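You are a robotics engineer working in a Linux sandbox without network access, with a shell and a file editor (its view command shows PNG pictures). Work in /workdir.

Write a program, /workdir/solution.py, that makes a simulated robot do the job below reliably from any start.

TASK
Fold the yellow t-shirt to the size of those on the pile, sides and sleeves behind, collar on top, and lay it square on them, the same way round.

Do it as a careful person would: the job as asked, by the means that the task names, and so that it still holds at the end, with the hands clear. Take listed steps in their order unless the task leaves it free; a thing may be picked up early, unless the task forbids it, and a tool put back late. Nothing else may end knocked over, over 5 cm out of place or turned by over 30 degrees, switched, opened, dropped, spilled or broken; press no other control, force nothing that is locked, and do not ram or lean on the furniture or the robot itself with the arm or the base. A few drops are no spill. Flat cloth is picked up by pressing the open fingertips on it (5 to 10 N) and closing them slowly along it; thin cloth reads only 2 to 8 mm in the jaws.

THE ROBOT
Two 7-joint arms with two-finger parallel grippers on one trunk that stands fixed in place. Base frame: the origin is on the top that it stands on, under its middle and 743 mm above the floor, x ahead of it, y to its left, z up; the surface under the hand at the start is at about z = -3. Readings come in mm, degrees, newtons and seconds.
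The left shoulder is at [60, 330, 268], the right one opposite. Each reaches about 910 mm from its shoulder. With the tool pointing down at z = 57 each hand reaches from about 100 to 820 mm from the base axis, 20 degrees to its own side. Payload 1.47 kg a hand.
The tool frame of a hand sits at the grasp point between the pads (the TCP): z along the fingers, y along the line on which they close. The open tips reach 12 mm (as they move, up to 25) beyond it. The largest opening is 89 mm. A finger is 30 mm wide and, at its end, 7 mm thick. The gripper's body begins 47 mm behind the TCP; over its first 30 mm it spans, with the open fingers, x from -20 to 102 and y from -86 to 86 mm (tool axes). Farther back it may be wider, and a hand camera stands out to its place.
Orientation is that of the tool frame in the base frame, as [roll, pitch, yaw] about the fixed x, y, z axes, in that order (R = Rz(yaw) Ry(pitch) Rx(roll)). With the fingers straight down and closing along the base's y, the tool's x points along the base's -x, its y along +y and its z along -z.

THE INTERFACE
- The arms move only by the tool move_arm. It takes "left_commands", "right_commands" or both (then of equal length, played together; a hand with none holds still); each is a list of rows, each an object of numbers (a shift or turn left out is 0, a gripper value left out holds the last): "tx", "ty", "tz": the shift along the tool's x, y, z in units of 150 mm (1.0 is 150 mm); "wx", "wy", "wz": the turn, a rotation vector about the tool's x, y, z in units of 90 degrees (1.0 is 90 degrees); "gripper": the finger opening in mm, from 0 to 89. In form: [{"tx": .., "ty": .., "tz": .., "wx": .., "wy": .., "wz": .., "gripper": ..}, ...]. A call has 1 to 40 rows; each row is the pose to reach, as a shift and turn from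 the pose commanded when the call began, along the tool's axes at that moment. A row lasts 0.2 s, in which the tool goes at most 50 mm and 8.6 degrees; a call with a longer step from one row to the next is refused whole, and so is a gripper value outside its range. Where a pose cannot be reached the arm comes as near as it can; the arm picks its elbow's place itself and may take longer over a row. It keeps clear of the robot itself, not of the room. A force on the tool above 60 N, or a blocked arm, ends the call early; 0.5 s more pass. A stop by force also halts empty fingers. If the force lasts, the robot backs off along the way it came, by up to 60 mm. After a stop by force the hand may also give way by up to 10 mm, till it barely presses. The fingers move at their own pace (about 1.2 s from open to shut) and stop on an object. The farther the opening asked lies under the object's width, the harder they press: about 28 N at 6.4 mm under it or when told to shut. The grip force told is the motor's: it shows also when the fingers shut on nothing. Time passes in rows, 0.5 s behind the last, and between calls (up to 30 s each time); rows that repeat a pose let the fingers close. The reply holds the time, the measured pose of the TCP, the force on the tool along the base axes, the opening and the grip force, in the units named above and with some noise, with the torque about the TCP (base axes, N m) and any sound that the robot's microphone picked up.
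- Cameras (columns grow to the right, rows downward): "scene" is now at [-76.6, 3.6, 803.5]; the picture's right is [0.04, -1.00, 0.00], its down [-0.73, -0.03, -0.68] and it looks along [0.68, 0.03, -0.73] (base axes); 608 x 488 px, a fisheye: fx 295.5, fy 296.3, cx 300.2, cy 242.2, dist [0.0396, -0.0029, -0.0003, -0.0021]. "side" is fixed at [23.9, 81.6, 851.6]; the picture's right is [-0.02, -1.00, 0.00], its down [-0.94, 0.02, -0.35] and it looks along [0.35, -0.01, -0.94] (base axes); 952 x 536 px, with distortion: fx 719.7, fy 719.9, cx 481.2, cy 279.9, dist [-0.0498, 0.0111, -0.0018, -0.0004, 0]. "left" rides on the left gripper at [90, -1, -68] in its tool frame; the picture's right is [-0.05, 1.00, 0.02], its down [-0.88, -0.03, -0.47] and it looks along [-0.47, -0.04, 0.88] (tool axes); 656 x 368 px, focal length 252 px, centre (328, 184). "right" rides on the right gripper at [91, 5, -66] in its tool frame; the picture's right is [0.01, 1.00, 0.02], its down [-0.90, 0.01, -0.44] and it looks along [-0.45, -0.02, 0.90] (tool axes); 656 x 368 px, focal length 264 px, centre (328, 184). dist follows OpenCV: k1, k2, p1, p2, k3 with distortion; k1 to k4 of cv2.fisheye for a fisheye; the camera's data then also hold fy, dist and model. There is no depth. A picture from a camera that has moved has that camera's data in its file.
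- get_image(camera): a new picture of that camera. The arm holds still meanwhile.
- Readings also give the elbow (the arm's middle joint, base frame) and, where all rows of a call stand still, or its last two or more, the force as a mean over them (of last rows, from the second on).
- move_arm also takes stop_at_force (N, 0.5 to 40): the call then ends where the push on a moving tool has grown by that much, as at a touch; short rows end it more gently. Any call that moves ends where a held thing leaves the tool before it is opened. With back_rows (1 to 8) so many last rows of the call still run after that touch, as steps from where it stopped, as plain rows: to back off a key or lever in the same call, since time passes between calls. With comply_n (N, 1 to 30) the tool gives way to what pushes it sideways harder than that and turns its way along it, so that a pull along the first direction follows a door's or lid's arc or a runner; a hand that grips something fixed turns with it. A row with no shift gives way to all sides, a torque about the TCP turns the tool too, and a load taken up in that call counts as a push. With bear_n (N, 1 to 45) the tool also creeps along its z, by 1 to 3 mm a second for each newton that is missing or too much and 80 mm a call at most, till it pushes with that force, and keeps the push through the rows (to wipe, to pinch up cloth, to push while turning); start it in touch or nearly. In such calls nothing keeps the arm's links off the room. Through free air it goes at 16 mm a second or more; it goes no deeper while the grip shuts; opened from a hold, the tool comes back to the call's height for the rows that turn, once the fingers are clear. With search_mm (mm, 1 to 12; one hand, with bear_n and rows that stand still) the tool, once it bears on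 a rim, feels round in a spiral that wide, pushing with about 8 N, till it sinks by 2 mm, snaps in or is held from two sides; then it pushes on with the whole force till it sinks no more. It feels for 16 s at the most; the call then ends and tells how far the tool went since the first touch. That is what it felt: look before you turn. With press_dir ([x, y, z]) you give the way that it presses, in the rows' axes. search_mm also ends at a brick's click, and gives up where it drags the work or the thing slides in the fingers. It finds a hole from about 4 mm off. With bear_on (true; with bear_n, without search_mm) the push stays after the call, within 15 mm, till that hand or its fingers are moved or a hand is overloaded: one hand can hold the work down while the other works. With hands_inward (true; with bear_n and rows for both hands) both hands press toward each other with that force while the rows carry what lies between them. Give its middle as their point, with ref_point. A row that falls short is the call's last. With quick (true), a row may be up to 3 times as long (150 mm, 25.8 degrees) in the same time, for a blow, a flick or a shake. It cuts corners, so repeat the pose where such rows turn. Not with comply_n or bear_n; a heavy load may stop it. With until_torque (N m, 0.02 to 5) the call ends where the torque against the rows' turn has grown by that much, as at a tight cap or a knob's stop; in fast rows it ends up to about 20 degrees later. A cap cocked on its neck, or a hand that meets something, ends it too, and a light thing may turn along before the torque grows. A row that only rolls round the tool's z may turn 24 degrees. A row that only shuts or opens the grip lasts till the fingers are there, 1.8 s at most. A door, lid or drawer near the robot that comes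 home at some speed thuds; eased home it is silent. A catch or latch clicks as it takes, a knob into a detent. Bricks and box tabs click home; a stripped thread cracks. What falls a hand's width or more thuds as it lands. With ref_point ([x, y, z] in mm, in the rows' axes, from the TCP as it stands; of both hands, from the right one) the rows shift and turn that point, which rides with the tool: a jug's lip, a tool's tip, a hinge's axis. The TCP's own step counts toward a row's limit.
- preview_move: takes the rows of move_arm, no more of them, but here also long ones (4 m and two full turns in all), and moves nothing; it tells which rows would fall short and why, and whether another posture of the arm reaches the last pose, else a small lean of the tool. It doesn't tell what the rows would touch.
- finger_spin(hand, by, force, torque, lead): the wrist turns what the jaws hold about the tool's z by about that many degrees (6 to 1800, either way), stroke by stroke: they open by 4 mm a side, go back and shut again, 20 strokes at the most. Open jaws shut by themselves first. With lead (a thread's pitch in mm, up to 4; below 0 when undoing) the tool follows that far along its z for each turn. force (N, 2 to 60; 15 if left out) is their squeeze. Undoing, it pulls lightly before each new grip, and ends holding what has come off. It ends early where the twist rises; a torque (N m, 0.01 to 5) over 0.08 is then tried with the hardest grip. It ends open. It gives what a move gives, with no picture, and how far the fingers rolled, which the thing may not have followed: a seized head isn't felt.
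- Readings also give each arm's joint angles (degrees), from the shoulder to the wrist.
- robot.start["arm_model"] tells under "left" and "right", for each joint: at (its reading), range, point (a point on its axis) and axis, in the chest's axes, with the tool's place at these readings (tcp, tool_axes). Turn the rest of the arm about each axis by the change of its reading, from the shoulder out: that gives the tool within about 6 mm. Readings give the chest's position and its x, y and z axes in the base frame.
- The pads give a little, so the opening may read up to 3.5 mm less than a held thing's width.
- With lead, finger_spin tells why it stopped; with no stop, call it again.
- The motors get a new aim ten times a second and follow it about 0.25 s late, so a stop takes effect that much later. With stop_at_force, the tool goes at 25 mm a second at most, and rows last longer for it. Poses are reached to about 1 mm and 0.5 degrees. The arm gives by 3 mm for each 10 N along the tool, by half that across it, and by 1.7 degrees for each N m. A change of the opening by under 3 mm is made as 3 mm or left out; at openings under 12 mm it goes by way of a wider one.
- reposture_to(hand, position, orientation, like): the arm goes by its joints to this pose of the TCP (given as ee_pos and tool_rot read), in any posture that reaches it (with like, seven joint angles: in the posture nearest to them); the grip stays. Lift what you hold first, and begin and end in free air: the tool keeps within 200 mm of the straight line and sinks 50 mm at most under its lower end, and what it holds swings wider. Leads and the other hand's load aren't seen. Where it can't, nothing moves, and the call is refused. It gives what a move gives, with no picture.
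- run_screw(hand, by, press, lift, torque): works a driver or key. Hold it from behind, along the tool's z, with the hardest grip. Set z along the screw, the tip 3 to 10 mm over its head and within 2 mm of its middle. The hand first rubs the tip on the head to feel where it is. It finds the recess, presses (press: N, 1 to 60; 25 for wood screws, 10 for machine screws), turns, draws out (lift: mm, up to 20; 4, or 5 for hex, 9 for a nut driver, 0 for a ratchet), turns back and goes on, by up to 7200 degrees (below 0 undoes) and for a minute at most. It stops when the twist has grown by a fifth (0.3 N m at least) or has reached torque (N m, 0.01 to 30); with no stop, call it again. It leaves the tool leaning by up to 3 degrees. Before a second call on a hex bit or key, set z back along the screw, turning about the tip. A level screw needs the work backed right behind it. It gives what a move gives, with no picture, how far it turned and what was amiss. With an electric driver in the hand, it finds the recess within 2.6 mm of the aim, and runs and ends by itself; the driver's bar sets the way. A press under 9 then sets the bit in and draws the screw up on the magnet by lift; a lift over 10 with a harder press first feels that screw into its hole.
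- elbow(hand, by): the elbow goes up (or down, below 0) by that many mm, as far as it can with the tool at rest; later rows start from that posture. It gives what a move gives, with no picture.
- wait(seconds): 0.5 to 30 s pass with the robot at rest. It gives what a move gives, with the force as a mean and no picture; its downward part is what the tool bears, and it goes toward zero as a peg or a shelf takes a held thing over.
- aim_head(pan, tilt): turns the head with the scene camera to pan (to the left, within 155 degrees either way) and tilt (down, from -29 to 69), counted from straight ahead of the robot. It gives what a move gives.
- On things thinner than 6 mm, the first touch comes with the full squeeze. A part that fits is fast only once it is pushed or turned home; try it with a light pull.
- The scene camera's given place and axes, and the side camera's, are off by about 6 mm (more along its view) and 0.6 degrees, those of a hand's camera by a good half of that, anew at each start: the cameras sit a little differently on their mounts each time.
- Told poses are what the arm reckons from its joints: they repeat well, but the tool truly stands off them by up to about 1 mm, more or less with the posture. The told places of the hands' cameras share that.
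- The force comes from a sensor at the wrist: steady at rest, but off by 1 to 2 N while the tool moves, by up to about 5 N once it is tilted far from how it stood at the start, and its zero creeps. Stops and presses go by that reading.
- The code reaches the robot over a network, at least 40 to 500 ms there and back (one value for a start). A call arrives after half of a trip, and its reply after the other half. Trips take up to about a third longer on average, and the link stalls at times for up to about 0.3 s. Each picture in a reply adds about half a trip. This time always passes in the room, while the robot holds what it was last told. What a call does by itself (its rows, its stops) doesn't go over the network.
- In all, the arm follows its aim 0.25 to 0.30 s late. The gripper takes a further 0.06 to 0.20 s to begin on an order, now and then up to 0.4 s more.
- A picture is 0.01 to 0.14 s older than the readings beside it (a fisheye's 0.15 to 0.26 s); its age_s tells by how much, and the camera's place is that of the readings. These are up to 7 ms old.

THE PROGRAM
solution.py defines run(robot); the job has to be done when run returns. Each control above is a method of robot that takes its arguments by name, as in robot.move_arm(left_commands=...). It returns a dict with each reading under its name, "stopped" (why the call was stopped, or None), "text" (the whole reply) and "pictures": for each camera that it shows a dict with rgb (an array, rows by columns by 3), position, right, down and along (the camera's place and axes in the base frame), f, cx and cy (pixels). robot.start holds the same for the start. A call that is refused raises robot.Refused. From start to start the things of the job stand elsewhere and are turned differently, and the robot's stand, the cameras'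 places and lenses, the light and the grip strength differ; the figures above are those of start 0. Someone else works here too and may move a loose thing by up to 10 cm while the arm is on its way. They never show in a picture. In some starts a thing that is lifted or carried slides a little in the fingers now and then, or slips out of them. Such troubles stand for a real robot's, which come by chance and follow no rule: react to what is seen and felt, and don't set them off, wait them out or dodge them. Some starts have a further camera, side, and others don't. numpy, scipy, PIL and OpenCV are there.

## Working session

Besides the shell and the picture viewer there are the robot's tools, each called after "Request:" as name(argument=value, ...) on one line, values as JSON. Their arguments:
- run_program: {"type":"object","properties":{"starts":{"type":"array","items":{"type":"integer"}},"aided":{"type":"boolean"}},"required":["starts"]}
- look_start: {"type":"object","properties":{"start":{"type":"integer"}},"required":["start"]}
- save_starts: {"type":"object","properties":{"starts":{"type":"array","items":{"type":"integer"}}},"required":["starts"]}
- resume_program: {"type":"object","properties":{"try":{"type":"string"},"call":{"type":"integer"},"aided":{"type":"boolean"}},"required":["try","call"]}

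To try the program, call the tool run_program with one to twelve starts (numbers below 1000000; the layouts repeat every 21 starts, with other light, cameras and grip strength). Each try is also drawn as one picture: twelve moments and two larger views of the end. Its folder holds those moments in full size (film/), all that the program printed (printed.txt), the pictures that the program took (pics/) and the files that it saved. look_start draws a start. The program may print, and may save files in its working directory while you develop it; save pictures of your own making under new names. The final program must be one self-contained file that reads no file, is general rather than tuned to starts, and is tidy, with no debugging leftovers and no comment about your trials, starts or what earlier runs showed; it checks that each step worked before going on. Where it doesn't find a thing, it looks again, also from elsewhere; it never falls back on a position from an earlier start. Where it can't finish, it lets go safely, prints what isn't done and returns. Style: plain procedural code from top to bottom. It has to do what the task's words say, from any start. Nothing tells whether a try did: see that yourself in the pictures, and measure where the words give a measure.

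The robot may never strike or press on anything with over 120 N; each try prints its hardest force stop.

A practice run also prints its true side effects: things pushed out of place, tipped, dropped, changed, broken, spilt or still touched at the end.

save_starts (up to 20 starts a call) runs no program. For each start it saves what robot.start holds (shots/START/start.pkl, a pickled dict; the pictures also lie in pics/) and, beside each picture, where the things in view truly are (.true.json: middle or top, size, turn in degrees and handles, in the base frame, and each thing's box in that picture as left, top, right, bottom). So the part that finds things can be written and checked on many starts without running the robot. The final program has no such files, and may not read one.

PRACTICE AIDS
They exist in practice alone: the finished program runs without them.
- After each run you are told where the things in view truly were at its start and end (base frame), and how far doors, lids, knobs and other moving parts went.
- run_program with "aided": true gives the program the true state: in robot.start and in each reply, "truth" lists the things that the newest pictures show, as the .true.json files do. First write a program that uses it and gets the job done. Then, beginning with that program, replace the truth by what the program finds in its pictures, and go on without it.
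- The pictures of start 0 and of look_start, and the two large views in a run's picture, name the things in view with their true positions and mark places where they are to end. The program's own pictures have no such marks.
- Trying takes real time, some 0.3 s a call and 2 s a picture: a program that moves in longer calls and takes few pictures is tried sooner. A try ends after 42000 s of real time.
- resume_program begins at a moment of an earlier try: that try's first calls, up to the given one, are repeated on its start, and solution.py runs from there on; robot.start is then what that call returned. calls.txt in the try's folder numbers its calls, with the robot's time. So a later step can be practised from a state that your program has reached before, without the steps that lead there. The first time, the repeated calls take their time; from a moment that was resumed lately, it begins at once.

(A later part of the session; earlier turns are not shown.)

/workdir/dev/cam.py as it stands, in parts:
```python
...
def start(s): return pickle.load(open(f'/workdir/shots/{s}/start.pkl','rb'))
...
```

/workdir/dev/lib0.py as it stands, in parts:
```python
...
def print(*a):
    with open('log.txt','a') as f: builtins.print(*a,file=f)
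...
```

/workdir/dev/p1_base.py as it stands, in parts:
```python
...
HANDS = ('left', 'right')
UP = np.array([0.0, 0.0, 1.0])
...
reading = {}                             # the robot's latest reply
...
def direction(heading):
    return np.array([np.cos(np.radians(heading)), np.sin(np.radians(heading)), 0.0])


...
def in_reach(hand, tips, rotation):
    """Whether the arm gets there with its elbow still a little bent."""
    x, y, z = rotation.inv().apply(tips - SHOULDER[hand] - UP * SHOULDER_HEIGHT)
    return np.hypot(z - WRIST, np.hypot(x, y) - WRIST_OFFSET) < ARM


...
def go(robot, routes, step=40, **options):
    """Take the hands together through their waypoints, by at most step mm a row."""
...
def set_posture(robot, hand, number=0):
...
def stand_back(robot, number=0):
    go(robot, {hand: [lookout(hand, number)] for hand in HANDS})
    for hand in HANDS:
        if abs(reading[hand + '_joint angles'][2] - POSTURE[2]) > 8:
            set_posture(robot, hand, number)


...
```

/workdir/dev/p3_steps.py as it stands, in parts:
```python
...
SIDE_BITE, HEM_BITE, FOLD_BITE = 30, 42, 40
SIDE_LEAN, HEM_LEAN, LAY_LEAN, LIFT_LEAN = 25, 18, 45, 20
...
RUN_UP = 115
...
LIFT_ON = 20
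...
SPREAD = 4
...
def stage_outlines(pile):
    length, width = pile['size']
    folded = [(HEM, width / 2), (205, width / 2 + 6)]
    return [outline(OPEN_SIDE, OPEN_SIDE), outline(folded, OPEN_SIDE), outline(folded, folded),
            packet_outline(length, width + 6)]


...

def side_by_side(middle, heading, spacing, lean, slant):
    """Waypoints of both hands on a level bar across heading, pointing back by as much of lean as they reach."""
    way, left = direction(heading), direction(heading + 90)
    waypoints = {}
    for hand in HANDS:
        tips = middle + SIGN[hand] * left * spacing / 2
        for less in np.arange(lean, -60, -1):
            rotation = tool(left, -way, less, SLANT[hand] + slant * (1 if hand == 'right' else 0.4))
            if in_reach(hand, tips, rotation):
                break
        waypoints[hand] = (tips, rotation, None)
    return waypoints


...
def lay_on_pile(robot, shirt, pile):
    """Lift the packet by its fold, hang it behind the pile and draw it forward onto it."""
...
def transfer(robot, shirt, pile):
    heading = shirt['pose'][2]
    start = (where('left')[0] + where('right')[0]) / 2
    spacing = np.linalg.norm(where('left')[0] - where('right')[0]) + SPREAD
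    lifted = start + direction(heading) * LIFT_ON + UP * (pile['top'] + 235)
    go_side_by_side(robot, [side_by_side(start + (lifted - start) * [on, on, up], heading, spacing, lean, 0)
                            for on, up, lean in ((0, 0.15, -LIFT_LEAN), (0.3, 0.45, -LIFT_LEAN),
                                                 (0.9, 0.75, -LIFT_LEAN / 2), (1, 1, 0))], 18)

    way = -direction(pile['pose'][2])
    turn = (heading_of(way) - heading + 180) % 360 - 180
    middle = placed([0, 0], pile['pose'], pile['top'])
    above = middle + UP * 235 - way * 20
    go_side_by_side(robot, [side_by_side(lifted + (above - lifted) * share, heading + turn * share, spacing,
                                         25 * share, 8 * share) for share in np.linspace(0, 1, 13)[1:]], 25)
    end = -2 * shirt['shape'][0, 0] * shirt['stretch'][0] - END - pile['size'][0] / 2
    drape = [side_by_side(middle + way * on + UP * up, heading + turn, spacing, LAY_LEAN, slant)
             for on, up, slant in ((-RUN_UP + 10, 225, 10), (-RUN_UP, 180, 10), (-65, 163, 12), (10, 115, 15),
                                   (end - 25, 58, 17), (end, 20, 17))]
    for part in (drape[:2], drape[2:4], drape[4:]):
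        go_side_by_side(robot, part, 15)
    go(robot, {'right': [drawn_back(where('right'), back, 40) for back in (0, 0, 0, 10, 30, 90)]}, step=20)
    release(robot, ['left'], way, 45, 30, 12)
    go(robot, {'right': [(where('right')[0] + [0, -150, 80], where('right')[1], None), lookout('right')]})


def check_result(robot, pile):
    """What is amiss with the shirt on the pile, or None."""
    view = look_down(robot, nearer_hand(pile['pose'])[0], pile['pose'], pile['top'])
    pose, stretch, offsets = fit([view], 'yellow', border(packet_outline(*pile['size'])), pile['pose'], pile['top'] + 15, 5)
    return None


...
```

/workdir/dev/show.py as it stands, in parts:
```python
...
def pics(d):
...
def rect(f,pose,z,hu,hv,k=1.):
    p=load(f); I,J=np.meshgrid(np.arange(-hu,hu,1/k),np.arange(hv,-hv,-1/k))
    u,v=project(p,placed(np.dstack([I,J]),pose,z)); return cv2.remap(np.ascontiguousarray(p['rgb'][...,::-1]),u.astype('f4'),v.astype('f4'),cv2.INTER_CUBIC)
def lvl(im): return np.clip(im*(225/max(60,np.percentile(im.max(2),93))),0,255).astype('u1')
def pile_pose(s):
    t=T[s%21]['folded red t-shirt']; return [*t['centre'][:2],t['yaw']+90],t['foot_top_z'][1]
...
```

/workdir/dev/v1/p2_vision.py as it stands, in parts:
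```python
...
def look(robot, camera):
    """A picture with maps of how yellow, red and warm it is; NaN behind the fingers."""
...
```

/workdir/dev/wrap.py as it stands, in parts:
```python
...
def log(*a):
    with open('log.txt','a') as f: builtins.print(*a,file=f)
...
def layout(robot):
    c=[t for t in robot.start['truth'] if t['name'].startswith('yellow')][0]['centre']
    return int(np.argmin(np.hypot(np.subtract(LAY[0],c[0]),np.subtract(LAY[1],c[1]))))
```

```bash
cd /workdir/dev; python3 - <<'E'
s=open('p3_steps.py').read()
s=s.replace("lifted = start + direction(heading) * LIFT_ON + UP * (pile['top'] + 235)","lifted = start + direction(heading) * LIFT_ON + [20, 0, 245]")
s=s.replace("""spacing, LAY_LEAN, slant)
             for on, up, slant in ((-RUN_UP + 10, 225, 10), (-RUN_UP, 180, 10), (-65, 163, 12), (10, 115, 15),
                                   (end - 25, 58, 17), (end, 20, 17))]""","""spacing, lean, slant)
             for on, up, lean, slant in ((-RUN_UP + 10, 225, 42, 10), (-RUN_UP, 180, 45, 10), (-65, 163, 45, 12),
                                         (10, 115, 42, 15), (end - 25, 58, 38, 17), (end, 20, 35, 17))]""")
s=s.replace("if in_reach(hand, tips, rotation):","if in_reach(hand, tips + way * (45 if hand == 'left' else 0), rotation):")
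open('p3_steps.py','w').write(s)
E
cat > e7.py <<'E'
def shift_near(*a): return np.zeros(3)
def holding(h): return True
def fit(v,c,e,pose,z,f): return pose,np.ones(2),np.zeros(9)
def pinch(robot,aims,*a): go(robot,{h:[(*w[:2],12)] for h,w in aims.items()})
_play=play
def play(robot,paths,**k): return _play(robot,paths,stop_at_force=8)
def experiment(robot):
    reading.update(robot.start)
    reading.update(robot.aim_head(pan=0, tilt=62))
    waiting = [hand for hand in HANDS if not set_posture(robot, hand)]
    for hand in waiting: set_posture(robot, hand)
    look(robot,'scene'); t=[t for t in reading['truth']+robot.start['truth'] if 'red' in t['name']][0]
    pile=dict(pose=np.array([*t['centre'][:2],t['yaw']+90]),size=np.array([221,176.]),top=50); sh=stage_outlines(pile)
    lay_on_pile(robot,dict(pose=np.array([425,-140,(-100,-88,-72)[layout(robot)%3]]),shape=sh[3],stretch=np.array([1,.9]),floor=25),pile); check_result(robot,pile)
    stand_back(robot)
E
cat p1_base.py p2_vision.py p3_steps.py wrap.py e7.py > ../solution.py
```

```text
(no output)
```

Request:
run_program(starts=[65,66,70,81,83], aided=true)

```text
start 65: the program ran to its end; ended at 197 s after 30 calls; force stops 0; side effects: none; picture: runs/015_start65/film.png
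truly, at the start (base frame, mm): yellow t-shirt middle [266.0, -44.0, -3.0], its own corners (two of the hem, then the upper outer ends) [[34.0, 122.0, -3.0], [350.0, 228.0, -3.0], [541.0, -73.0, -2.0], [63.0, -233.0, -2.0]], the middle of its top edge [330.0, -237.0, -3.0], 100% lying open; folded red t-shirt middle [276.0, 415.0, 26.0], turned 90.0 degrees; folded grey t-shirt middle [266.0, 413.0, 5.0], turned 87.0 degrees
truly, at the end (base frame, mm): yellow t-shirt middle [266.0, -44.0, -3.0], its own corners (two of the hem, then the upper outer ends) [[34.0, 122.0, -3.0], [350.0, 228.0, -3.0], [541.0, -73.0, -2.0], [63.0, -233.0, -2.0]], the middle of its top edge [330.0, -237.0, -3.0], 100% lying open; folded red t-shirt middle [276.0, 415.0, 26.0], turned 90.0 degrees; folded grey t-shirt middle [266.0, 413.0, 5.0], turned 87.0 degrees; shallow box middle [323.0, -478.0, 25.0], turned 99.0 degrees

start 66: the program ran to its end; ended at 211 s after 30 calls; force stops 0; side effects: none; picture: runs/015_start66/film.png
truly, at the start (base frame, mm): yellow t-shirt middle [279.0, 13.0, 0.0], its own corners (two of the hem, then the upper outer ends) [[73.0, 211.0, 0.0], [401.0, 271.0, 0.0], [547.0, -54.0, 1.0], [51.0, -145.0, 1.0]], the middle of its top edge [315.0, -186.0, 0.0], 100% lying open; folded red t-shirt middle [306.0, 454.0, 29.0], turned 129.0 degrees; folded grey t-shirt middle [302.0, 448.0, 8.0], turned 127.0 degrees; shallow box middle [339.0, -473.0, 28.0], turned 90.0 degrees
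truly, at the end (base frame, mm): yellow t-shirt middle [279.0, 13.0, 0.0], its own corners (two of the hem, then the upper outer ends) [[73.0, 211.0, 0.0], [401.0, 271.0, 0.0], [547.0, -54.0, 1.0], [51.0, -145.0, 1.0]], the middle of its top edge [315.0, -186.0, 0.0], 100% lying open; folded red t-shirt middle [306.0, 454.0, 29.0], turned 129.0 degrees; shallow box middle [339.0, -473.0, 28.0], turned 90.0 degrees; folded grey t-shirt middle [302.0, 448.0, 8.0], turned 127.0 degrees

start 70: the program ran to its end; ended at 199 s after 30 calls; force stops 0; side effects: none; picture: runs/015_start70/film.png
truly, at the start (base frame, mm): yellow t-shirt middle [323.0, -20.0, 2.0], its own corners (two of the hem, then the upper outer ends) [[145.0, 204.0, 1.0], [478.0, 219.0, 2.0], [580.0, -123.0, 2.0], [76.0, -146.0, 2.0]], the middle of its top edge [332.0, -223.0, 1.0], 100% lying open; shallow box middle [351.0, -418.0, 29.0], turned 71.0 degrees; folded red t-shirt middle [267.0, 391.0, 30.0], turned 100.0 degrees; folded grey t-shirt middle [255.0, 382.0, 9.0], turned 97.0 degrees
truly, at the end (base frame, mm): yellow t-shirt middle [323.0, -20.0, 2.0], its own corners (two of the hem, then the upper outer ends) [[145.0, 204.0, 1.0], [478.0, 219.0, 2.0], [580.0, -123.0, 2.0], [76.0, -146.0, 2.0]], the middle of its top edge [332.0, -223.0, 1.0], 100% lying open; shallow box middle [351.0, -418.0, 29.0], turned 71.0 degrees; folded red t-shirt middle [267.0, 391.0, 30.0], turned 100.0 degrees; folded grey t-shirt middle [255.0, 382.0, 9.0], turned 97.0 degrees

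start 81: the program ran to its end; ended at 189 s after 30 calls; force stops 0; side effects: none; picture: runs/015_start81/film.png
truly, at the start (base frame, mm): yellow t-shirt middle [298.0, -67.0, -4.0], its own corners (two of the hem, then the upper outer ends) [[168.0, 187.0, -5.0], [497.0, 138.0, -4.0], [531.0, -218.0, -4.0], [32.0, -143.0, -4.0]], the middle of its top edge [268.0, -267.0, -5.0], 100% lying open; folded red t-shirt middle [436.0, 327.0, 25.0], turned 64.0 degrees; folded grey t-shirt middle [426.0, 326.0, 4.0], turned 61.0 degrees
truly, at the end (base frame, mm): yellow t-shirt middle [298.0, -67.0, -4.0], its own corners (two of the hem, then the upper outer ends) [[168.0, 187.0, -5.0], [497.0, 138.0, -4.0], [531.0, -218.0, -4.0], [32.0, -143.0, -4.0]], the middle of its top edge [268.0, -267.0, -5.0], 100% lying open; folded red t-shirt middle [436.0, 327.0, 25.0], turned 64.0 degrees; folded grey t-shirt middle [426.0, 326.0, 4.0], turned 61.0 degrees

start 83: the program ran to its end; ended at 194 s after 30 calls; force stops 0; side effects: none; picture: runs/015_start83/film.png
truly, at the start (base frame, mm): yellow t-shirt middle [276.0, -1.0, 0.0], its own corners (two of the hem, then the upper outer ends) [[107.0, 229.0, 0.0], [440.0, 233.0, 0.0], [530.0, -112.0, 1.0], [25.0, -118.0, 1.0]], the middle of its top edge [279.0, -203.0, 0.0], 100% lying open; folded red t-shirt middle [304.0, 371.0, 29.0], turned 63.0 degrees; folded grey t-shirt middle [295.0, 367.0, 8.0], turned 61.0 degrees
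truly, at the end (base frame, mm): yellow t-shirt middle [276.0, -1.0, 0.0], its own corners (two of the hem, then the upper outer ends) [[107.0, 229.0, 0.0], [440.0, 233.0, 0.0], [530.0, -112.0, 1.0], [25.0, -118.0, 1.0]], the middle of its top edge [279.0, -203.0, 0.0], 100% lying open; folded red t-shirt middle [304.0, 371.0, 29.0], turned 63.0 degrees; folded grey t-shirt middle [295.0, 367.0, 8.0], turned 61.0 degrees; shallow box middle [304.0, -511.0, 28.0], turned 85.0 degrees
```

```bash
cd /workdir/runs; grep -E "!!|STOP|REF|Error" 015*/log.txt | cut -c1-380; for d in 015*; do echo $d $(grep -oE " e-[0-9]+" $d/log.txt | tr -d '\n'); done
```

```text
015_start65 e-23 e-19 e-70
015_start66 e-13 e-2
015_start70 e-47 e-26 e-20 e-12
015_start81 e-14
015_start83 e-24 e-18 e-70
```

```bash
cd /workdir/dev; cat > tw.py <<'E'
def tweak(robot):
    k=layout(robot)
    v=dict(SPREAD=(4,10)[k//2%2],FOLD_BITE=(40,34)[k%2])
    globals().update(v); log('tweak',k,v)
E
cat p1_base.py p2_vision.py p3_steps.py wrap.py tw.py > ../solution.py
```

```text
(no output)
```

Request:
run_program(starts=[66,70,74,75,76,77,78,79,80,81,82,83], aided=true)

```text
start 66: the program ran to its end; ended at 189 s after 94 calls; force stops 0; side effects: none; picture: runs/016_start66/film.png
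truly, at the start (base frame, mm): yellow t-shirt middle [279.0, 13.0, 0.0], its own corners (two of the hem, then the upper outer ends) [[73.0, 211.0, 0.0], [401.0, 271.0, 0.0], [547.0, -54.0, 1.0], [51.0, -145.0, 1.0]], the middle of its top edge [315.0, -186.0, 0.0], 100% lying open; folded red t-shirt middle [306.0, 454.0, 29.0], turned 129.0 degrees; folded grey t-shirt middle [302.0, 448.0, 8.0], turned 127.0 degrees; shallow box middle [339.0, -473.0, 28.0], turned 90.0 degrees
truly, at the end (base frame, mm): yellow t-shirt middle [320.0, 463.0, 53.0], its own corners (two of the hem, then the upper outer ends) [[285.0, 353.0, 46.0], [224.0, 435.0, 49.0], [323.0, 399.0, 55.0], [249.0, 464.0, 52.0]], the middle of its top edge [238.0, 388.0, 41.0], 27% lying open; folded red t-shirt middle [307.0, 454.0, 29.0], turned 129.0 degrees; shallow box middle [339.0, -473.0, 28.0], turned 90.0 degrees; folded grey t-shirt middle [302.0, 448.0, 8.0], turned 127.0 degrees

start 70: the program ran to its end; ended at 182 s after 93 calls; force stops 0; side effects: none; picture: runs/016_start70/film.png
truly, at the start (base frame, mm): yellow t-shirt middle [323.0, -20.0, 2.0], its own corners (two of the hem, then the upper outer ends) [[145.0, 204.0, 1.0], [478.0, 219.0, 2.0], [580.0, -123.0, 2.0], [76.0, -146.0, 2.0]], the middle of its top edge [332.0, -223.0, 1.0], 100% lying open; shallow box middle [351.0, -418.0, 29.0], turned 71.0 degrees; folded red t-shirt middle [267.0, 391.0, 30.0], turned 100.0 degrees; folded grey t-shirt middle [255.0, 382.0, 9.0], turned 97.0 degrees
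truly, at the end (base frame, mm): yellow t-shirt middle [265.0, 390.0, 54.0], its own corners (two of the hem, then the upper outer ends) [[180.0, 292.0, 49.0], [175.0, 414.0, 48.0], [228.0, 335.0, 63.0], [190.0, 410.0, 52.0]], the middle of its top edge [153.0, 377.0, 42.0], 29% lying open; shallow box middle [351.0, -418.0, 29.0], turned 71.0 degrees; folded red t-shirt middle [267.0, 391.0, 30.0], turned 100.0 degrees; folded grey t-shirt middle [255.0, 382.0, 9.0], turned 97.0 degrees

start 74: the program ran to its end; ended at 201 s after 93 calls; force stops 0; side effects: none; picture: runs/016_start74/film.png
truly, at the start (base frame, mm): yellow t-shirt middle [296.0, -49.0, -2.0], its own corners (two of the hem, then the upper outer ends) [[112.0, 169.0, -2.0], [444.0, 195.0, -2.0], [557.0, -144.0, -1.0], [54.0, -183.0, -1.0]], the middle of its top edge [312.0, -251.0, -2.0], 100% lying open; folded red t-shirt middle [364.0, 346.0, 27.0], turned 110.0 degrees; folded grey t-shirt middle [356.0, 334.0, 6.0], turned 107.0 degrees
truly, at the end (base frame, mm): yellow t-shirt middle [367.0, 353.0, 51.0], its own corners (two of the hem, then the upper outer ends) [[297.0, 279.0, 47.0], [270.0, 369.0, 44.0], [325.0, 307.0, 60.0], [308.0, 381.0, 54.0]], the middle of its top edge [260.0, 313.0, 39.0], 28% lying open; folded red t-shirt middle [364.0, 346.0, 27.0], turned 110.0 degrees; folded grey t-shirt middle [356.0, 334.0, 6.0], turned 107.0 degrees

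start 75: the program ran to its end; ended at 172 s after 93 calls; force stops 0; side effects: none; picture: runs/016_start75/film.png
truly, at the start (base frame, mm): yellow t-shirt middle [297.0, -25.0, -4.0], its own corners (two of the hem, then the upper outer ends) [[99.0, 181.0, -5.0], [429.0, 228.0, -4.0], [563.0, -103.0, -4.0], [63.0, -174.0, -4.0]], the middle of its top edge [325.0, -225.0, -5.0], 100% lying open; folded red t-shirt middle [353.0, 407.0, 25.0], turned 90.0 degrees; folded grey t-shirt middle [343.0, 406.0, 3.0], turned 88.0 degrees; shallow box middle [287.0, -521.0, 23.0], turned 81.0 degrees
truly, at the end (base frame, mm): yellow t-shirt middle [374.0, 406.0, 49.0], its own corners (two of the hem, then the upper outer ends) [[269.0, 377.0, 40.0], [267.0, 424.0, 48.0], [340.0, 363.0, 54.0], [336.0, 452.0, 48.0]], the middle of its top edge [268.0, 386.0, 44.0], 25% lying open; folded red t-shirt middle [353.0, 407.0, 25.0], turned 91.0 degrees; folded grey t-shirt middle [343.0, 406.0, 3.0], turned 88.0 degrees

start 76: the program ran to its end; ended at 188 s after 95 calls; force stops 0; side effects: none; picture: runs/016_start76/film.png
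truly, at the start (base frame, mm): yellow t-shirt middle [309.0, -56.0, -5.0], its own corners (two of the hem, then the upper outer ends) [[133.0, 168.0, -5.0], [466.0, 182.0, -5.0], [566.0, -160.0, -4.0], [62.0, -182.0, -4.0]], the middle of its top edge [318.0, -259.0, -5.0], 100% lying open; folded red t-shirt middle [302.0, 391.0, 24.0], turned 96.0 degrees; folded grey t-shirt middle [291.0, 382.0, 3.0], turned 94.0 degrees
truly, at the end (base frame, mm): yellow t-shirt middle [309.0, 390.0, 47.0], its own corners (two of the hem, then the upper outer ends) [[217.0, 354.0, 47.0], [210.0, 407.0, 40.0], [269.0, 328.0, 54.0], [246.0, 452.0, 48.0]], the middle of its top edge [201.0, 366.0, 36.0], 25% lying open; folded red t-shirt middle [310.0, 391.0, 24.0], turned 98.0 degrees; folded grey t-shirt middle [291.0, 382.0, 3.0], turned 94.0 degrees; shallow box middle [287.0, -497.0, 23.0], turned 106.0 degrees

start 77: the program ran to its end; ended at 176 s after 94 calls; force stops 0; side effects: none; picture: runs/016_start77/film.png
truly, at the start (base frame, mm): yellow t-shirt middle [279.0, -27.0, -5.0], its own corners (two of the hem, then the upper outer ends) [[100.0, 196.0, -6.0], [433.0, 214.0, -5.0], [537.0, -128.0, -5.0], [33.0, -154.0, -5.0]], the middle of its top edge [290.0, -229.0, -6.0], 100% lying open; folded red t-shirt middle [385.0, 376.0, 24.0], turned 87.0 degrees; folded grey t-shirt middle [375.0, 379.0, 3.0], turned 84.0 degrees; shallow box middle [309.0, -480.0, 23.0], turned 75.0 degrees
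truly, at the end (base frame, mm): yellow t-shirt middle [397.0, 381.0, 47.0], its own corners (two of the hem, then the upper outer ends) [[299.0, 341.0, 41.0], [308.0, 449.0, 41.0], [345.0, 327.0, 59.0], [362.0, 438.0, 49.0]], the middle of its top edge [282.0, 383.0, 36.0], 28% lying open; folded red t-shirt middle [385.0, 376.0, 24.0], turned 87.0 degrees; folded grey t-shirt middle [375.0, 379.0, 3.0], turned 84.0 degrees; shallow box middle [309.0, -480.0, 23.0], turned 75.0 degrees

start 78: the program ran to its end; ended at 193 s after 94 calls; force stops 0; side effects: none; picture: runs/016_start78/film.png
truly, at the start (base frame, mm): yellow t-shirt middle [294.0, -41.0, -1.0], its own corners (two of the hem, then the upper outer ends) [[66.0, 131.0, -2.0], [384.0, 230.0, -1.0], [569.0, -75.0, -1.0], [87.0, -225.0, -1.0]], the middle of its top edge [354.0, -234.0, -2.0], 100% lying open; folded red t-shirt middle [310.0, 405.0, 28.0], turned 101.0 degrees; folded grey t-shirt middle [299.0, 396.0, 7.0], turned 99.0 degrees; shallow box middle [350.0, -393.0, 27.0], turned 81.0 degrees
truly, at the end (base frame, mm): yellow t-shirt middle [312.0, 411.0, 54.0], its own corners (two of the hem, then the upper outer ends) [[232.0, 344.0, 57.0], [210.0, 433.0, 50.0], [289.0, 372.0, 68.0], [246.0, 436.0, 58.0]], the middle of its top edge [204.0, 401.0, 48.0], 27% lying open; shallow box middle [350.0, -393.0, 27.0], turned 81.0 degrees; folded red t-shirt middle [310.0, 405.0, 28.0], turned 101.0 degrees; folded grey t-shirt middle [299.0, 396.0, 7.0], turned 99.0 degrees

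start 79: the program ran to its end; ended at 204 s after 92 calls; force stops 0; side effects: none; picture: runs/016_start79/film.png
truly, at the start (base frame, mm): yellow t-shirt middle [297.0, -78.0, -1.0], its own corners (two of the hem, then the upper outer ends) [[129.0, 154.0, -2.0], [462.0, 155.0, -1.0], [549.0, -191.0, 0.0], [45.0, -193.0, -1.0]], the middle of its top edge [298.0, -280.0, -2.0], 100% lying open; folded red t-shirt middle [303.0, 389.0, 28.0], turned 120.0 degrees; folded grey t-shirt middle [298.0, 384.0, 7.0], turned 117.0 degrees; shallow box middle [293.0, -497.0, 27.0], turned 74.0 degrees
truly, at the end (base frame, mm): yellow t-shirt middle [310.0, 396.0, 52.0], its own corners (two of the hem, then the upper outer ends) [[245.0, 301.0, 44.0], [224.0, 386.0, 53.0], [300.0, 338.0, 54.0], [241.0, 408.0, 54.0]], the middle of its top edge [216.0, 343.0, 41.0], 27% lying open; folded red t-shirt middle [303.0, 389.0, 28.0], turned 120.0 degrees; folded grey t-shirt middle [298.0, 384.0, 7.0], turned 117.0 degrees; shallow box middle [293.0, -497.0, 27.0], turned 74.0 degrees

start 80: the program ran to its end; ended at 221 s after 93 calls; force stops 0; side effects: none; picture: runs/016_start80/film.png
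truly, at the start (base frame, mm): yellow t-shirt middle [328.0, -70.0, -4.0], its own corners (two of the hem, then the upper outer ends) [[169.0, 167.0, -5.0], [502.0, 156.0, -4.0], [577.0, -193.0, -4.0], [72.0, -177.0, -4.0]], the middle of its top edge [322.0, -273.0, -5.0], 100% lying open; folded red t-shirt middle [366.0, 409.0, 25.0], turned 125.0 degrees; folded grey t-shirt middle [361.0, 404.0, 4.0], turned 123.0 degrees; shallow box middle [361.0, -454.0, 24.0], turned 120.0 degrees
truly, at the end (base frame, mm): yellow t-shirt middle [373.0, 419.0, 47.0], its own corners (two of the hem, then the upper outer ends) [[371.0, 277.0, 30.0], [275.0, 405.0, 44.0], [347.0, 367.0, 49.0], [297.0, 411.0, 48.0]], the middle of its top edge [277.0, 356.0, 37.0], 31% lying open; folded red t-shirt middle [366.0, 409.0, 25.0], turned 125.0 degrees; folded grey t-shirt middle [361.0, 404.0, 4.0], turned 123.0 degrees; shallow box middle [361.0, -454.0, 24.0], turned 120.0 degrees

start 81: the program ran to its end; ended at 189 s after 94 calls; force stops 0; side effects: none; picture: runs/016_start81/film.png
truly, at the start (base frame, mm): yellow t-shirt middle [298.0, -67.0, -4.0], its own corners (two of the hem, then the upper outer ends) [[168.0, 187.0, -5.0], [497.0, 138.0, -4.0], [531.0, -218.0, -4.0], [32.0, -143.0, -4.0]], the middle of its top edge [268.0, -267.0, -5.0], 100% lying open; folded red t-shirt middle [436.0, 327.0, 25.0], turned 64.0 degrees; folded grey t-shirt middle [426.0, 326.0, 4.0], turned 61.0 degrees
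truly, at the end (base frame, mm): yellow t-shirt middle [456.0, 318.0, 48.0], its own corners (two of the hem, then the upper outer ends) [[350.0, 321.0, 39.0], [407.0, 387.0, 46.0], [399.0, 318.0, 52.0], [413.0, 373.0, 46.0]], the middle of its top edge [348.0, 365.0, 37.0], 28% lying open; folded red t-shirt middle [436.0, 327.0, 25.0], turned 64.0 degrees; folded grey t-shirt middle [426.0, 326.0, 4.0], turned 61.0 degrees

start 82: the program ran to its end; ended at 191 s after 94 calls; force stops 0; side effects: none; picture: runs/016_start82/film.png
truly, at the start (base frame, mm): yellow t-shirt middle [280.0, -68.0, -1.0], its own corners (two of the hem, then the upper outer ends) [[84.0, 139.0, -2.0], [414.0, 184.0, -1.0], [545.0, -148.0, 0.0], [45.0, -215.0, 0.0]], the middle of its top edge [307.0, -269.0, -2.0], 100% lying open; folded red t-shirt middle [416.0, 399.0, 28.0], turned 115.0 degrees; shallow box middle [330.0, -453.0, 27.0], turned 41.0 degrees; folded grey t-shirt middle [409.0, 392.0, 7.0], turned 112.0 degrees
truly, at the end (base frame, mm): yellow t-shirt middle [422.0, 402.0, 51.0], its own corners (two of the hem, then the upper outer ends) [[370.0, 314.0, 42.0], [323.0, 410.0, 44.0], [390.0, 336.0, 53.0], [350.0, 413.0, 54.0]], the middle of its top edge [317.0, 356.0, 38.0], 29% lying open; folded red t-shirt middle [425.0, 400.0, 28.0], turned 118.0 degrees; folded grey t-shirt middle [418.0, 396.0, 7.0], turned 115.0 degrees; shallow box middle [330.0, -453.0, 27.0], turned 41.0 degrees

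start 83: the program ran to its end; ended at 193 s after 94 calls; force stops 0; side effects: none; picture: runs/016_start83/film.png
truly, at the start (base frame, mm): yellow t-shirt middle [276.0, -1.0, 0.0], its own corners (two of the hem, then the upper outer ends) [[107.0, 229.0, 0.0], [440.0, 233.0, 0.0], [530.0, -112.0, 1.0], [25.0, -118.0, 1.0]], the middle of its top edge [279.0, -203.0, 0.0], 100% lying open; folded red t-shirt middle [304.0, 371.0, 29.0], turned 63.0 degrees; folded grey t-shirt middle [295.0, 367.0, 8.0], turned 61.0 degrees
truly, at the end (base frame, mm): yellow t-shirt middle [319.0, 367.0, 52.0], its own corners (two of the hem, then the upper outer ends) [[209.0, 379.0, 45.0], [242.0, 456.0, 45.0], [257.0, 353.0, 58.0], [293.0, 430.0, 52.0]], the middle of its top edge [227.0, 420.0, 46.0], 27% lying open; folded red t-shirt middle [304.0, 371.0, 29.0], turned 63.0 degrees; folded grey t-shirt middle [295.0, 367.0, 8.0], turned 61.0 degrees; shallow box middle [304.0, -511.0, 28.0], turned 85.0 degrees
```

```bash
cd /workdir/dev; python3 show.py 016; grep -E "!!|STOP|REF|Error" ../runs/016*/log.txt | grep -v feel_height | cut -c1-300
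```

```text
66 fold -129 collar 112 v -100..104 size 241x204 fill 0.87 turn -7 H10/50/90/99 [24 32 38 48] sd 6.6
70 fold -109 collar 134 v -103..99 size 243x202 fill 0.86 turn 1 H10/50/90/99 [20 28 34 40] sd 6.0
74 fold -113 collar 121 v -100..94 size 234x194 fill 0.89 turn 0 H10/50/90/99 [24 32 38 42] sd 6.6
75 fold -128 collar 105 v -92..96 size 233x188 fill 0.90 turn -7 H10/50/90/99 [16 24 30 34] sd 5.6
76 fold -112 collar 119 v -87..100 size 231x187 fill 0.88 turn -4 H10/50/90/99 [30 32 36 42] sd 3.5
77 fold -117 collar 121 v -105..93 size 238x198 fill 0.89 turn -3 H10/50/90/99 [22 30 34 36] sd 5.1
78 fold -102 collar 121 v -106..98 size 223x204 fill 0.87 turn 0 H10/50/90/99 [14 24 32 38] sd 6.2
79 fold -112 collar 111 v -101..100 size 223x201 fill 0.87 turn 0 H10/50/90/99 [24 30 34 38] sd 4.3
80 fold -122 collar 116 v -111..117 size 238x228 fill 0.84 turn -1 H10/50/90/99 [20 28 38 46] sd 7.9
81 fold -133 collar 107 v -99..101 size 240x200 fill 0.89 turn 0 H10/50/90/99 [32 38 46 50] sd 6.6
82 fold -121 collar 108 v -99..104 size 229x203 fill 0.87 turn -4 H10/50/90/99 [14 22 26 48] sd 6.5
83 fold -120 collar 101 v -104..96 size 221x200 fill 0.85 turn -0 H10/50/90/99 [16 22 28 32] sd 4.7
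```

View /workdir/dev/m1.png

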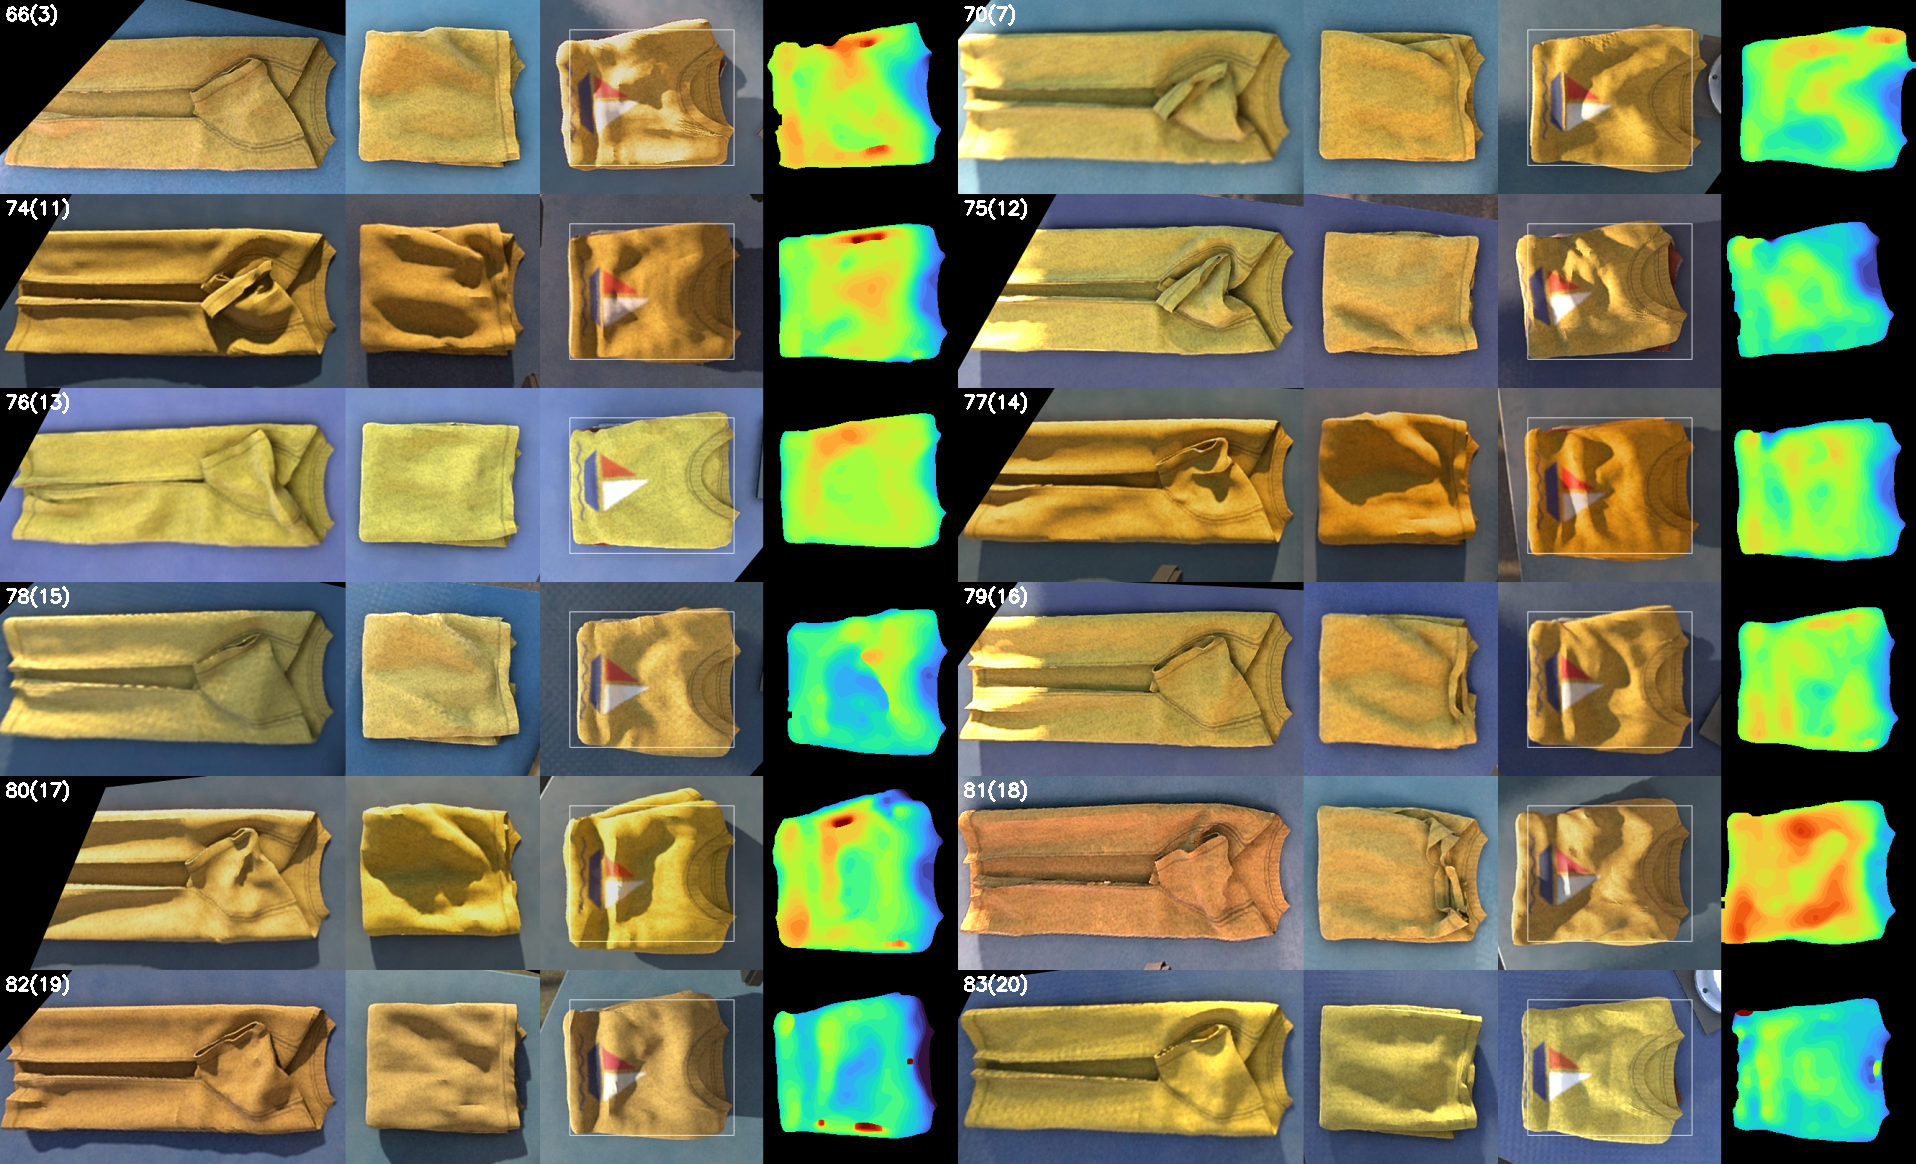

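```bash
cd /workdir/dev; cat > tr.py <<'E'
"""corner positions relative to the hands during the transfer: (on, left, up)"""
import sys,glob,re,numpy as np
for d in sorted(sum([glob.glob(f'/workdir/runs/{a}*') for a in sys.argv[1:]],[])):
    print(d[-11:]); L=open(d+'/log.txt').read().split('\n'); i0=[i for i,l in enumerate(L) if 'go_side_by' in l][0]
    for i in range(i0-2,len(L)-1):
        m=re.match(r'(\d+) (pinch|go_side)\w* .*? l (\S+) (\S+) (\S+) F(\S+ \S+ \S+) w(\S+).*\| r (\S+) (\S+) (\S+) F(\S+ \S+ \S+) w(\S+)',L[i])
        if m and 'shirt' in L[i+1]:
            l=np.array(m.group(3,4,5),float); r=np.array(m.group(8,9,10),float); left=(l-r)*[1,1,0]; s=np.linalg.norm(left); left/=s; way=np.cross(left,[0,0,1])
            c,cs,n,_=[np.array(eval(x)) for x in L[i+1].split()[1:]]; f=lambda p:'%4d%4d%5d'%tuple(np.array([way,left,[0,0,1]])@(p-(l+r)/2))
            print(m.group(1),'s%d'%s,m.group(7),m.group(12),'hemR',f(cs[0]),'hemL',f(cs[1]),'slv',f(cs[2]),f(cs[3]),'neck',f(n))
E
python3 tr.py 016_start80 016_start70 016_start76 016_start77
```

```text
016_start70
78 s154 7.9 6.5 hemR  180 -13  -24 hemL  135  12  -16 slv  106 -49  -23  108  55  -20 neck  178   5  -27
79 s162 7.6 4.8 hemR   16 -35 -216 hemL    9  21 -189 slv   -9 -46 -153    8  57 -157 neck   -5  10 -227
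80 s165 7.2 4.0 hemR   -1 -61 -222 hemL   -5  38 -196 slv  -25 -40 -154  -10  43 -176 neck  -34  14 -224
81 s166 6.8 3.6 hemR  -10 -71 -212 hemL  -15  34 -194 slv  -28 -45 -146  -16  34 -174 neck  -31   7 -215
82 s168 6.8 3.6 hemR -131 -71 -146 hemL -135  38 -128 slv -106 -44 -101 -121  34 -121 neck -158   8 -153
83 s166 6.8 3.6 hemR -197 -79  -29 hemL -182  41  -30 slv -142 -45  -17 -168  34  -26 neck -210   7  -36
016_start76
79 s145 7.2 6.8 hemR  167  10  -25 hemL  178  24  -25 slv  104 -50  -25  104  78  -12 neck  174  -1  -28
80 s150 6.8 6.4 hemR   18  -3 -208 hemL   16  28 -205 slv   -3 -53 -147   29  70 -149 neck   -1  -4 -221
81 s149 6.4 5.2 hemR   -5  -9 -212 hemL   -7  32 -209 slv  -28 -49 -148    0  77 -153 neck  -21   2 -219
82 s151 6.4 5.2 hemR  -10 -14 -195 hemL   -9  34 -195 slv  -47 -48 -142  -18  74 -151 neck  -42   0 -211
83 s150 6.4 5.2 hemR -127 -10 -121 hemL -125  34 -127 slv  -91 -48 -107  -85  74 -116 neck -144  -2 -145
84 s151 6.4 5.2 hemR -182 -22  -24 hemL -185  30  -32 slv -135 -54  -19 -144  71  -25 neck -198 -10  -34
016_start77
78 s147 7.9 7.7 hemR  174 -10  -26 hemL  136  25  -22 slv   82 -59  -20   99  66  -18 neck  172   1  -29
79 s157 7.3 7.3 hemR   24 -31 -198 hemL   23  63 -187 slv    5 -59 -131   12  64 -131 neck    3   2 -215
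80 s160 7.3 6.8 hemR    2 -34 -202 hemL   -6  65 -192 slv  -17 -49 -140  -13  64 -133 neck  -26   8 -212
81 s159 6.8 6.4 hemR  -18 -32 -197 hemL  -23  64 -189 slv  -35 -45 -137  -27  64 -130 neck  -43  11 -205
82 s161 6.8 6.4 hemR -122 -26 -125 hemL -116  73 -125 slv  -87 -43 -103  -69  64 -107 neck -147   7 -145
83 s160 7.3 6.4 hemR -178 -36  -31 hemL -173  70  -31 slv -129 -49  -14 -119  62  -24 neck -196   3  -37
016_start80
77 s152 7.2 5.6 hemR  188 -16  -26 hemL  132  17  -21 slv   84 -49  -16   95  71  -16 neck  178   1  -28
78 s155 6.8 5.2 hemR   20 -36 -215 hemL   28  60 -186 slv    0 -39 -138   23  72 -144 neck    0  15 -224
79 s157 6.4 4.0 hemR   19 -83 -209 hemL   -3  56 -204 slv    0 -18 -154   -9  50 -169 neck  -21  13 -221
80 s160 6.4 3.6 hemR    0 -79 -211 hemL   -9  51 -198 slv  -18 -18 -150  -20  44 -171 neck  -39  17 -215
81 s159 6.4 3.6 hemR -109-105 -139 hemL -109  43 -128 slv  -78 -26 -119  -89  39 -119 neck -142   0 -158
82 s162 6.4 3.6 hemR -145-126  -43 hemL -169  31  -30 slv -123 -34  -26 -147  26  -26 neck -191 -14  -38
```

```bash
cd /workdir/dev; python3 tr.py 016_start66 016_start74 016_start75 016_start78 016_start79 016_start81 016_start82 016_start83 | awk '/start/{n=0;print;next}{n++; if(n==1||n==2||n==3||n==6)print}' | cut -c1-56; python3 -c "
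from show import *
ims=[]
for s in (80,70,66,82):
    d='/workdir/runs/016_start%d'%s; P=pics(d); D=[q for q in P if q['by']=='look_down']; p,z=pile_pose(s); ims.append(lvl(rect(D[-1]['file'],p,z+12,150,140,1.5)))
cv2.imwrite('m2.png',np.hstack(ims))"
```

```text
016_start66
78 s156 6.3 7.9 hemR  180 -18  -25 hemL  139  34  -20 sl
79 s167 6.3 7.6 hemR   24 -39 -212 hemL   36  48 -178 sl
80 s168 5.9 6.9 hemR   30 -44 -209 hemL   13  43 -197 sl
83 s171 5.9 6.3 hemR -156 -81  -32 hemL -163  19  -28 sl
016_start74
79 s153 7.9 6.8 hemR  178 -16  -25 hemL  150  35  -20 sl
80 s161 7.2 5.9 hemR   28 -18 -210 hemL   20  46 -195 sl
81 s164 6.8 4.3 hemR    3 -32 -213 hemL   -3  50 -202 sl
84 s166 6.8 4.3 hemR -175 -45  -29 hemL -176  47  -34 sl
016_start75
78 s150 7.1 8.8 hemR  172   0  -28 hemL  172  20  -28 sl
79 s155 6.9 8.0 hemR   30 -21 -205 hemL   27  13 -202 sl
80 s157 6.9 7.1 hemR    6 -15 -208 hemL    0  28 -207 sl
83 s159 6.9 6.9 hemR -178 -28  -34 hemL -178  16  -24 sl
016_start78
79 s152 7.2 5.1 hemR  185  -8  -27 hemL  137  15  -22 sl
80 s162 6.7 4.8 hemR   18 -25 -218 hemL   22  46 -187 sl
81 s165 6.7 3.5 hemR    6 -40 -223 hemL   -6  46 -201 sl
84 s165 6.7 3.5 hemR -177 -45  -19 hemL -183  46  -25 sl
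016_start79
78 s152 7.5 7.5 hemR  180 -22  -27 hemL  131   7  -24 sl
79 s156 7.2 6.9 hemR   17 -33 -211 hemL   26  40 -180 sl
80 s159 6.9 6.3 hemR    9 -37 -211 hemL   -8  38 -184 sl
83 s161 6.9 6.3 hemR -174 -57  -33 hemL -155  27  -24 sl
016_start81
78 s162 7.8 6.7 hemR  163 -18  -25 hemL  136  10  -23 sl
79 s171 6.7 6.7 hemR   18 -28 -200 hemL   26  24 -177 sl
80 s173 6.7 6.3 hemR   -4 -28 -200 hemL    0  32 -185 sl
83 s177 6.7 6.3 hemR -182 -39  -34 hemL -159  45  -27 sl
016_start82
79 s151 6.5 6.5 hemR  182 -18  -25 hemL  168  30  -25 sl
80 s157 6.5 6.1 hemR   24 -33 -211 hemL   21  51 -205 sl
81 s163 6.1 4.7 hemR   18 -39 -211 hemL   -3  59 -209 sl
84 s166 5.0 4.3 hemR -157 -72  -33 hemL -171  33  -30 sl
016_start83
78 s153 7.7 7.1 hemR  178 -14  -28 hemL  179  13  -28 sl
79 s156 6.8 6.8 hemR   23 -32 -210 hemL   28  29 -208 sl
80 s160 6.8 6.5 hemR    0 -28 -210 hemL    4  39 -213 sl
83 s160 6.8 6.5 hemR -190 -34  -31 hemL -197  49  -31 sl
```

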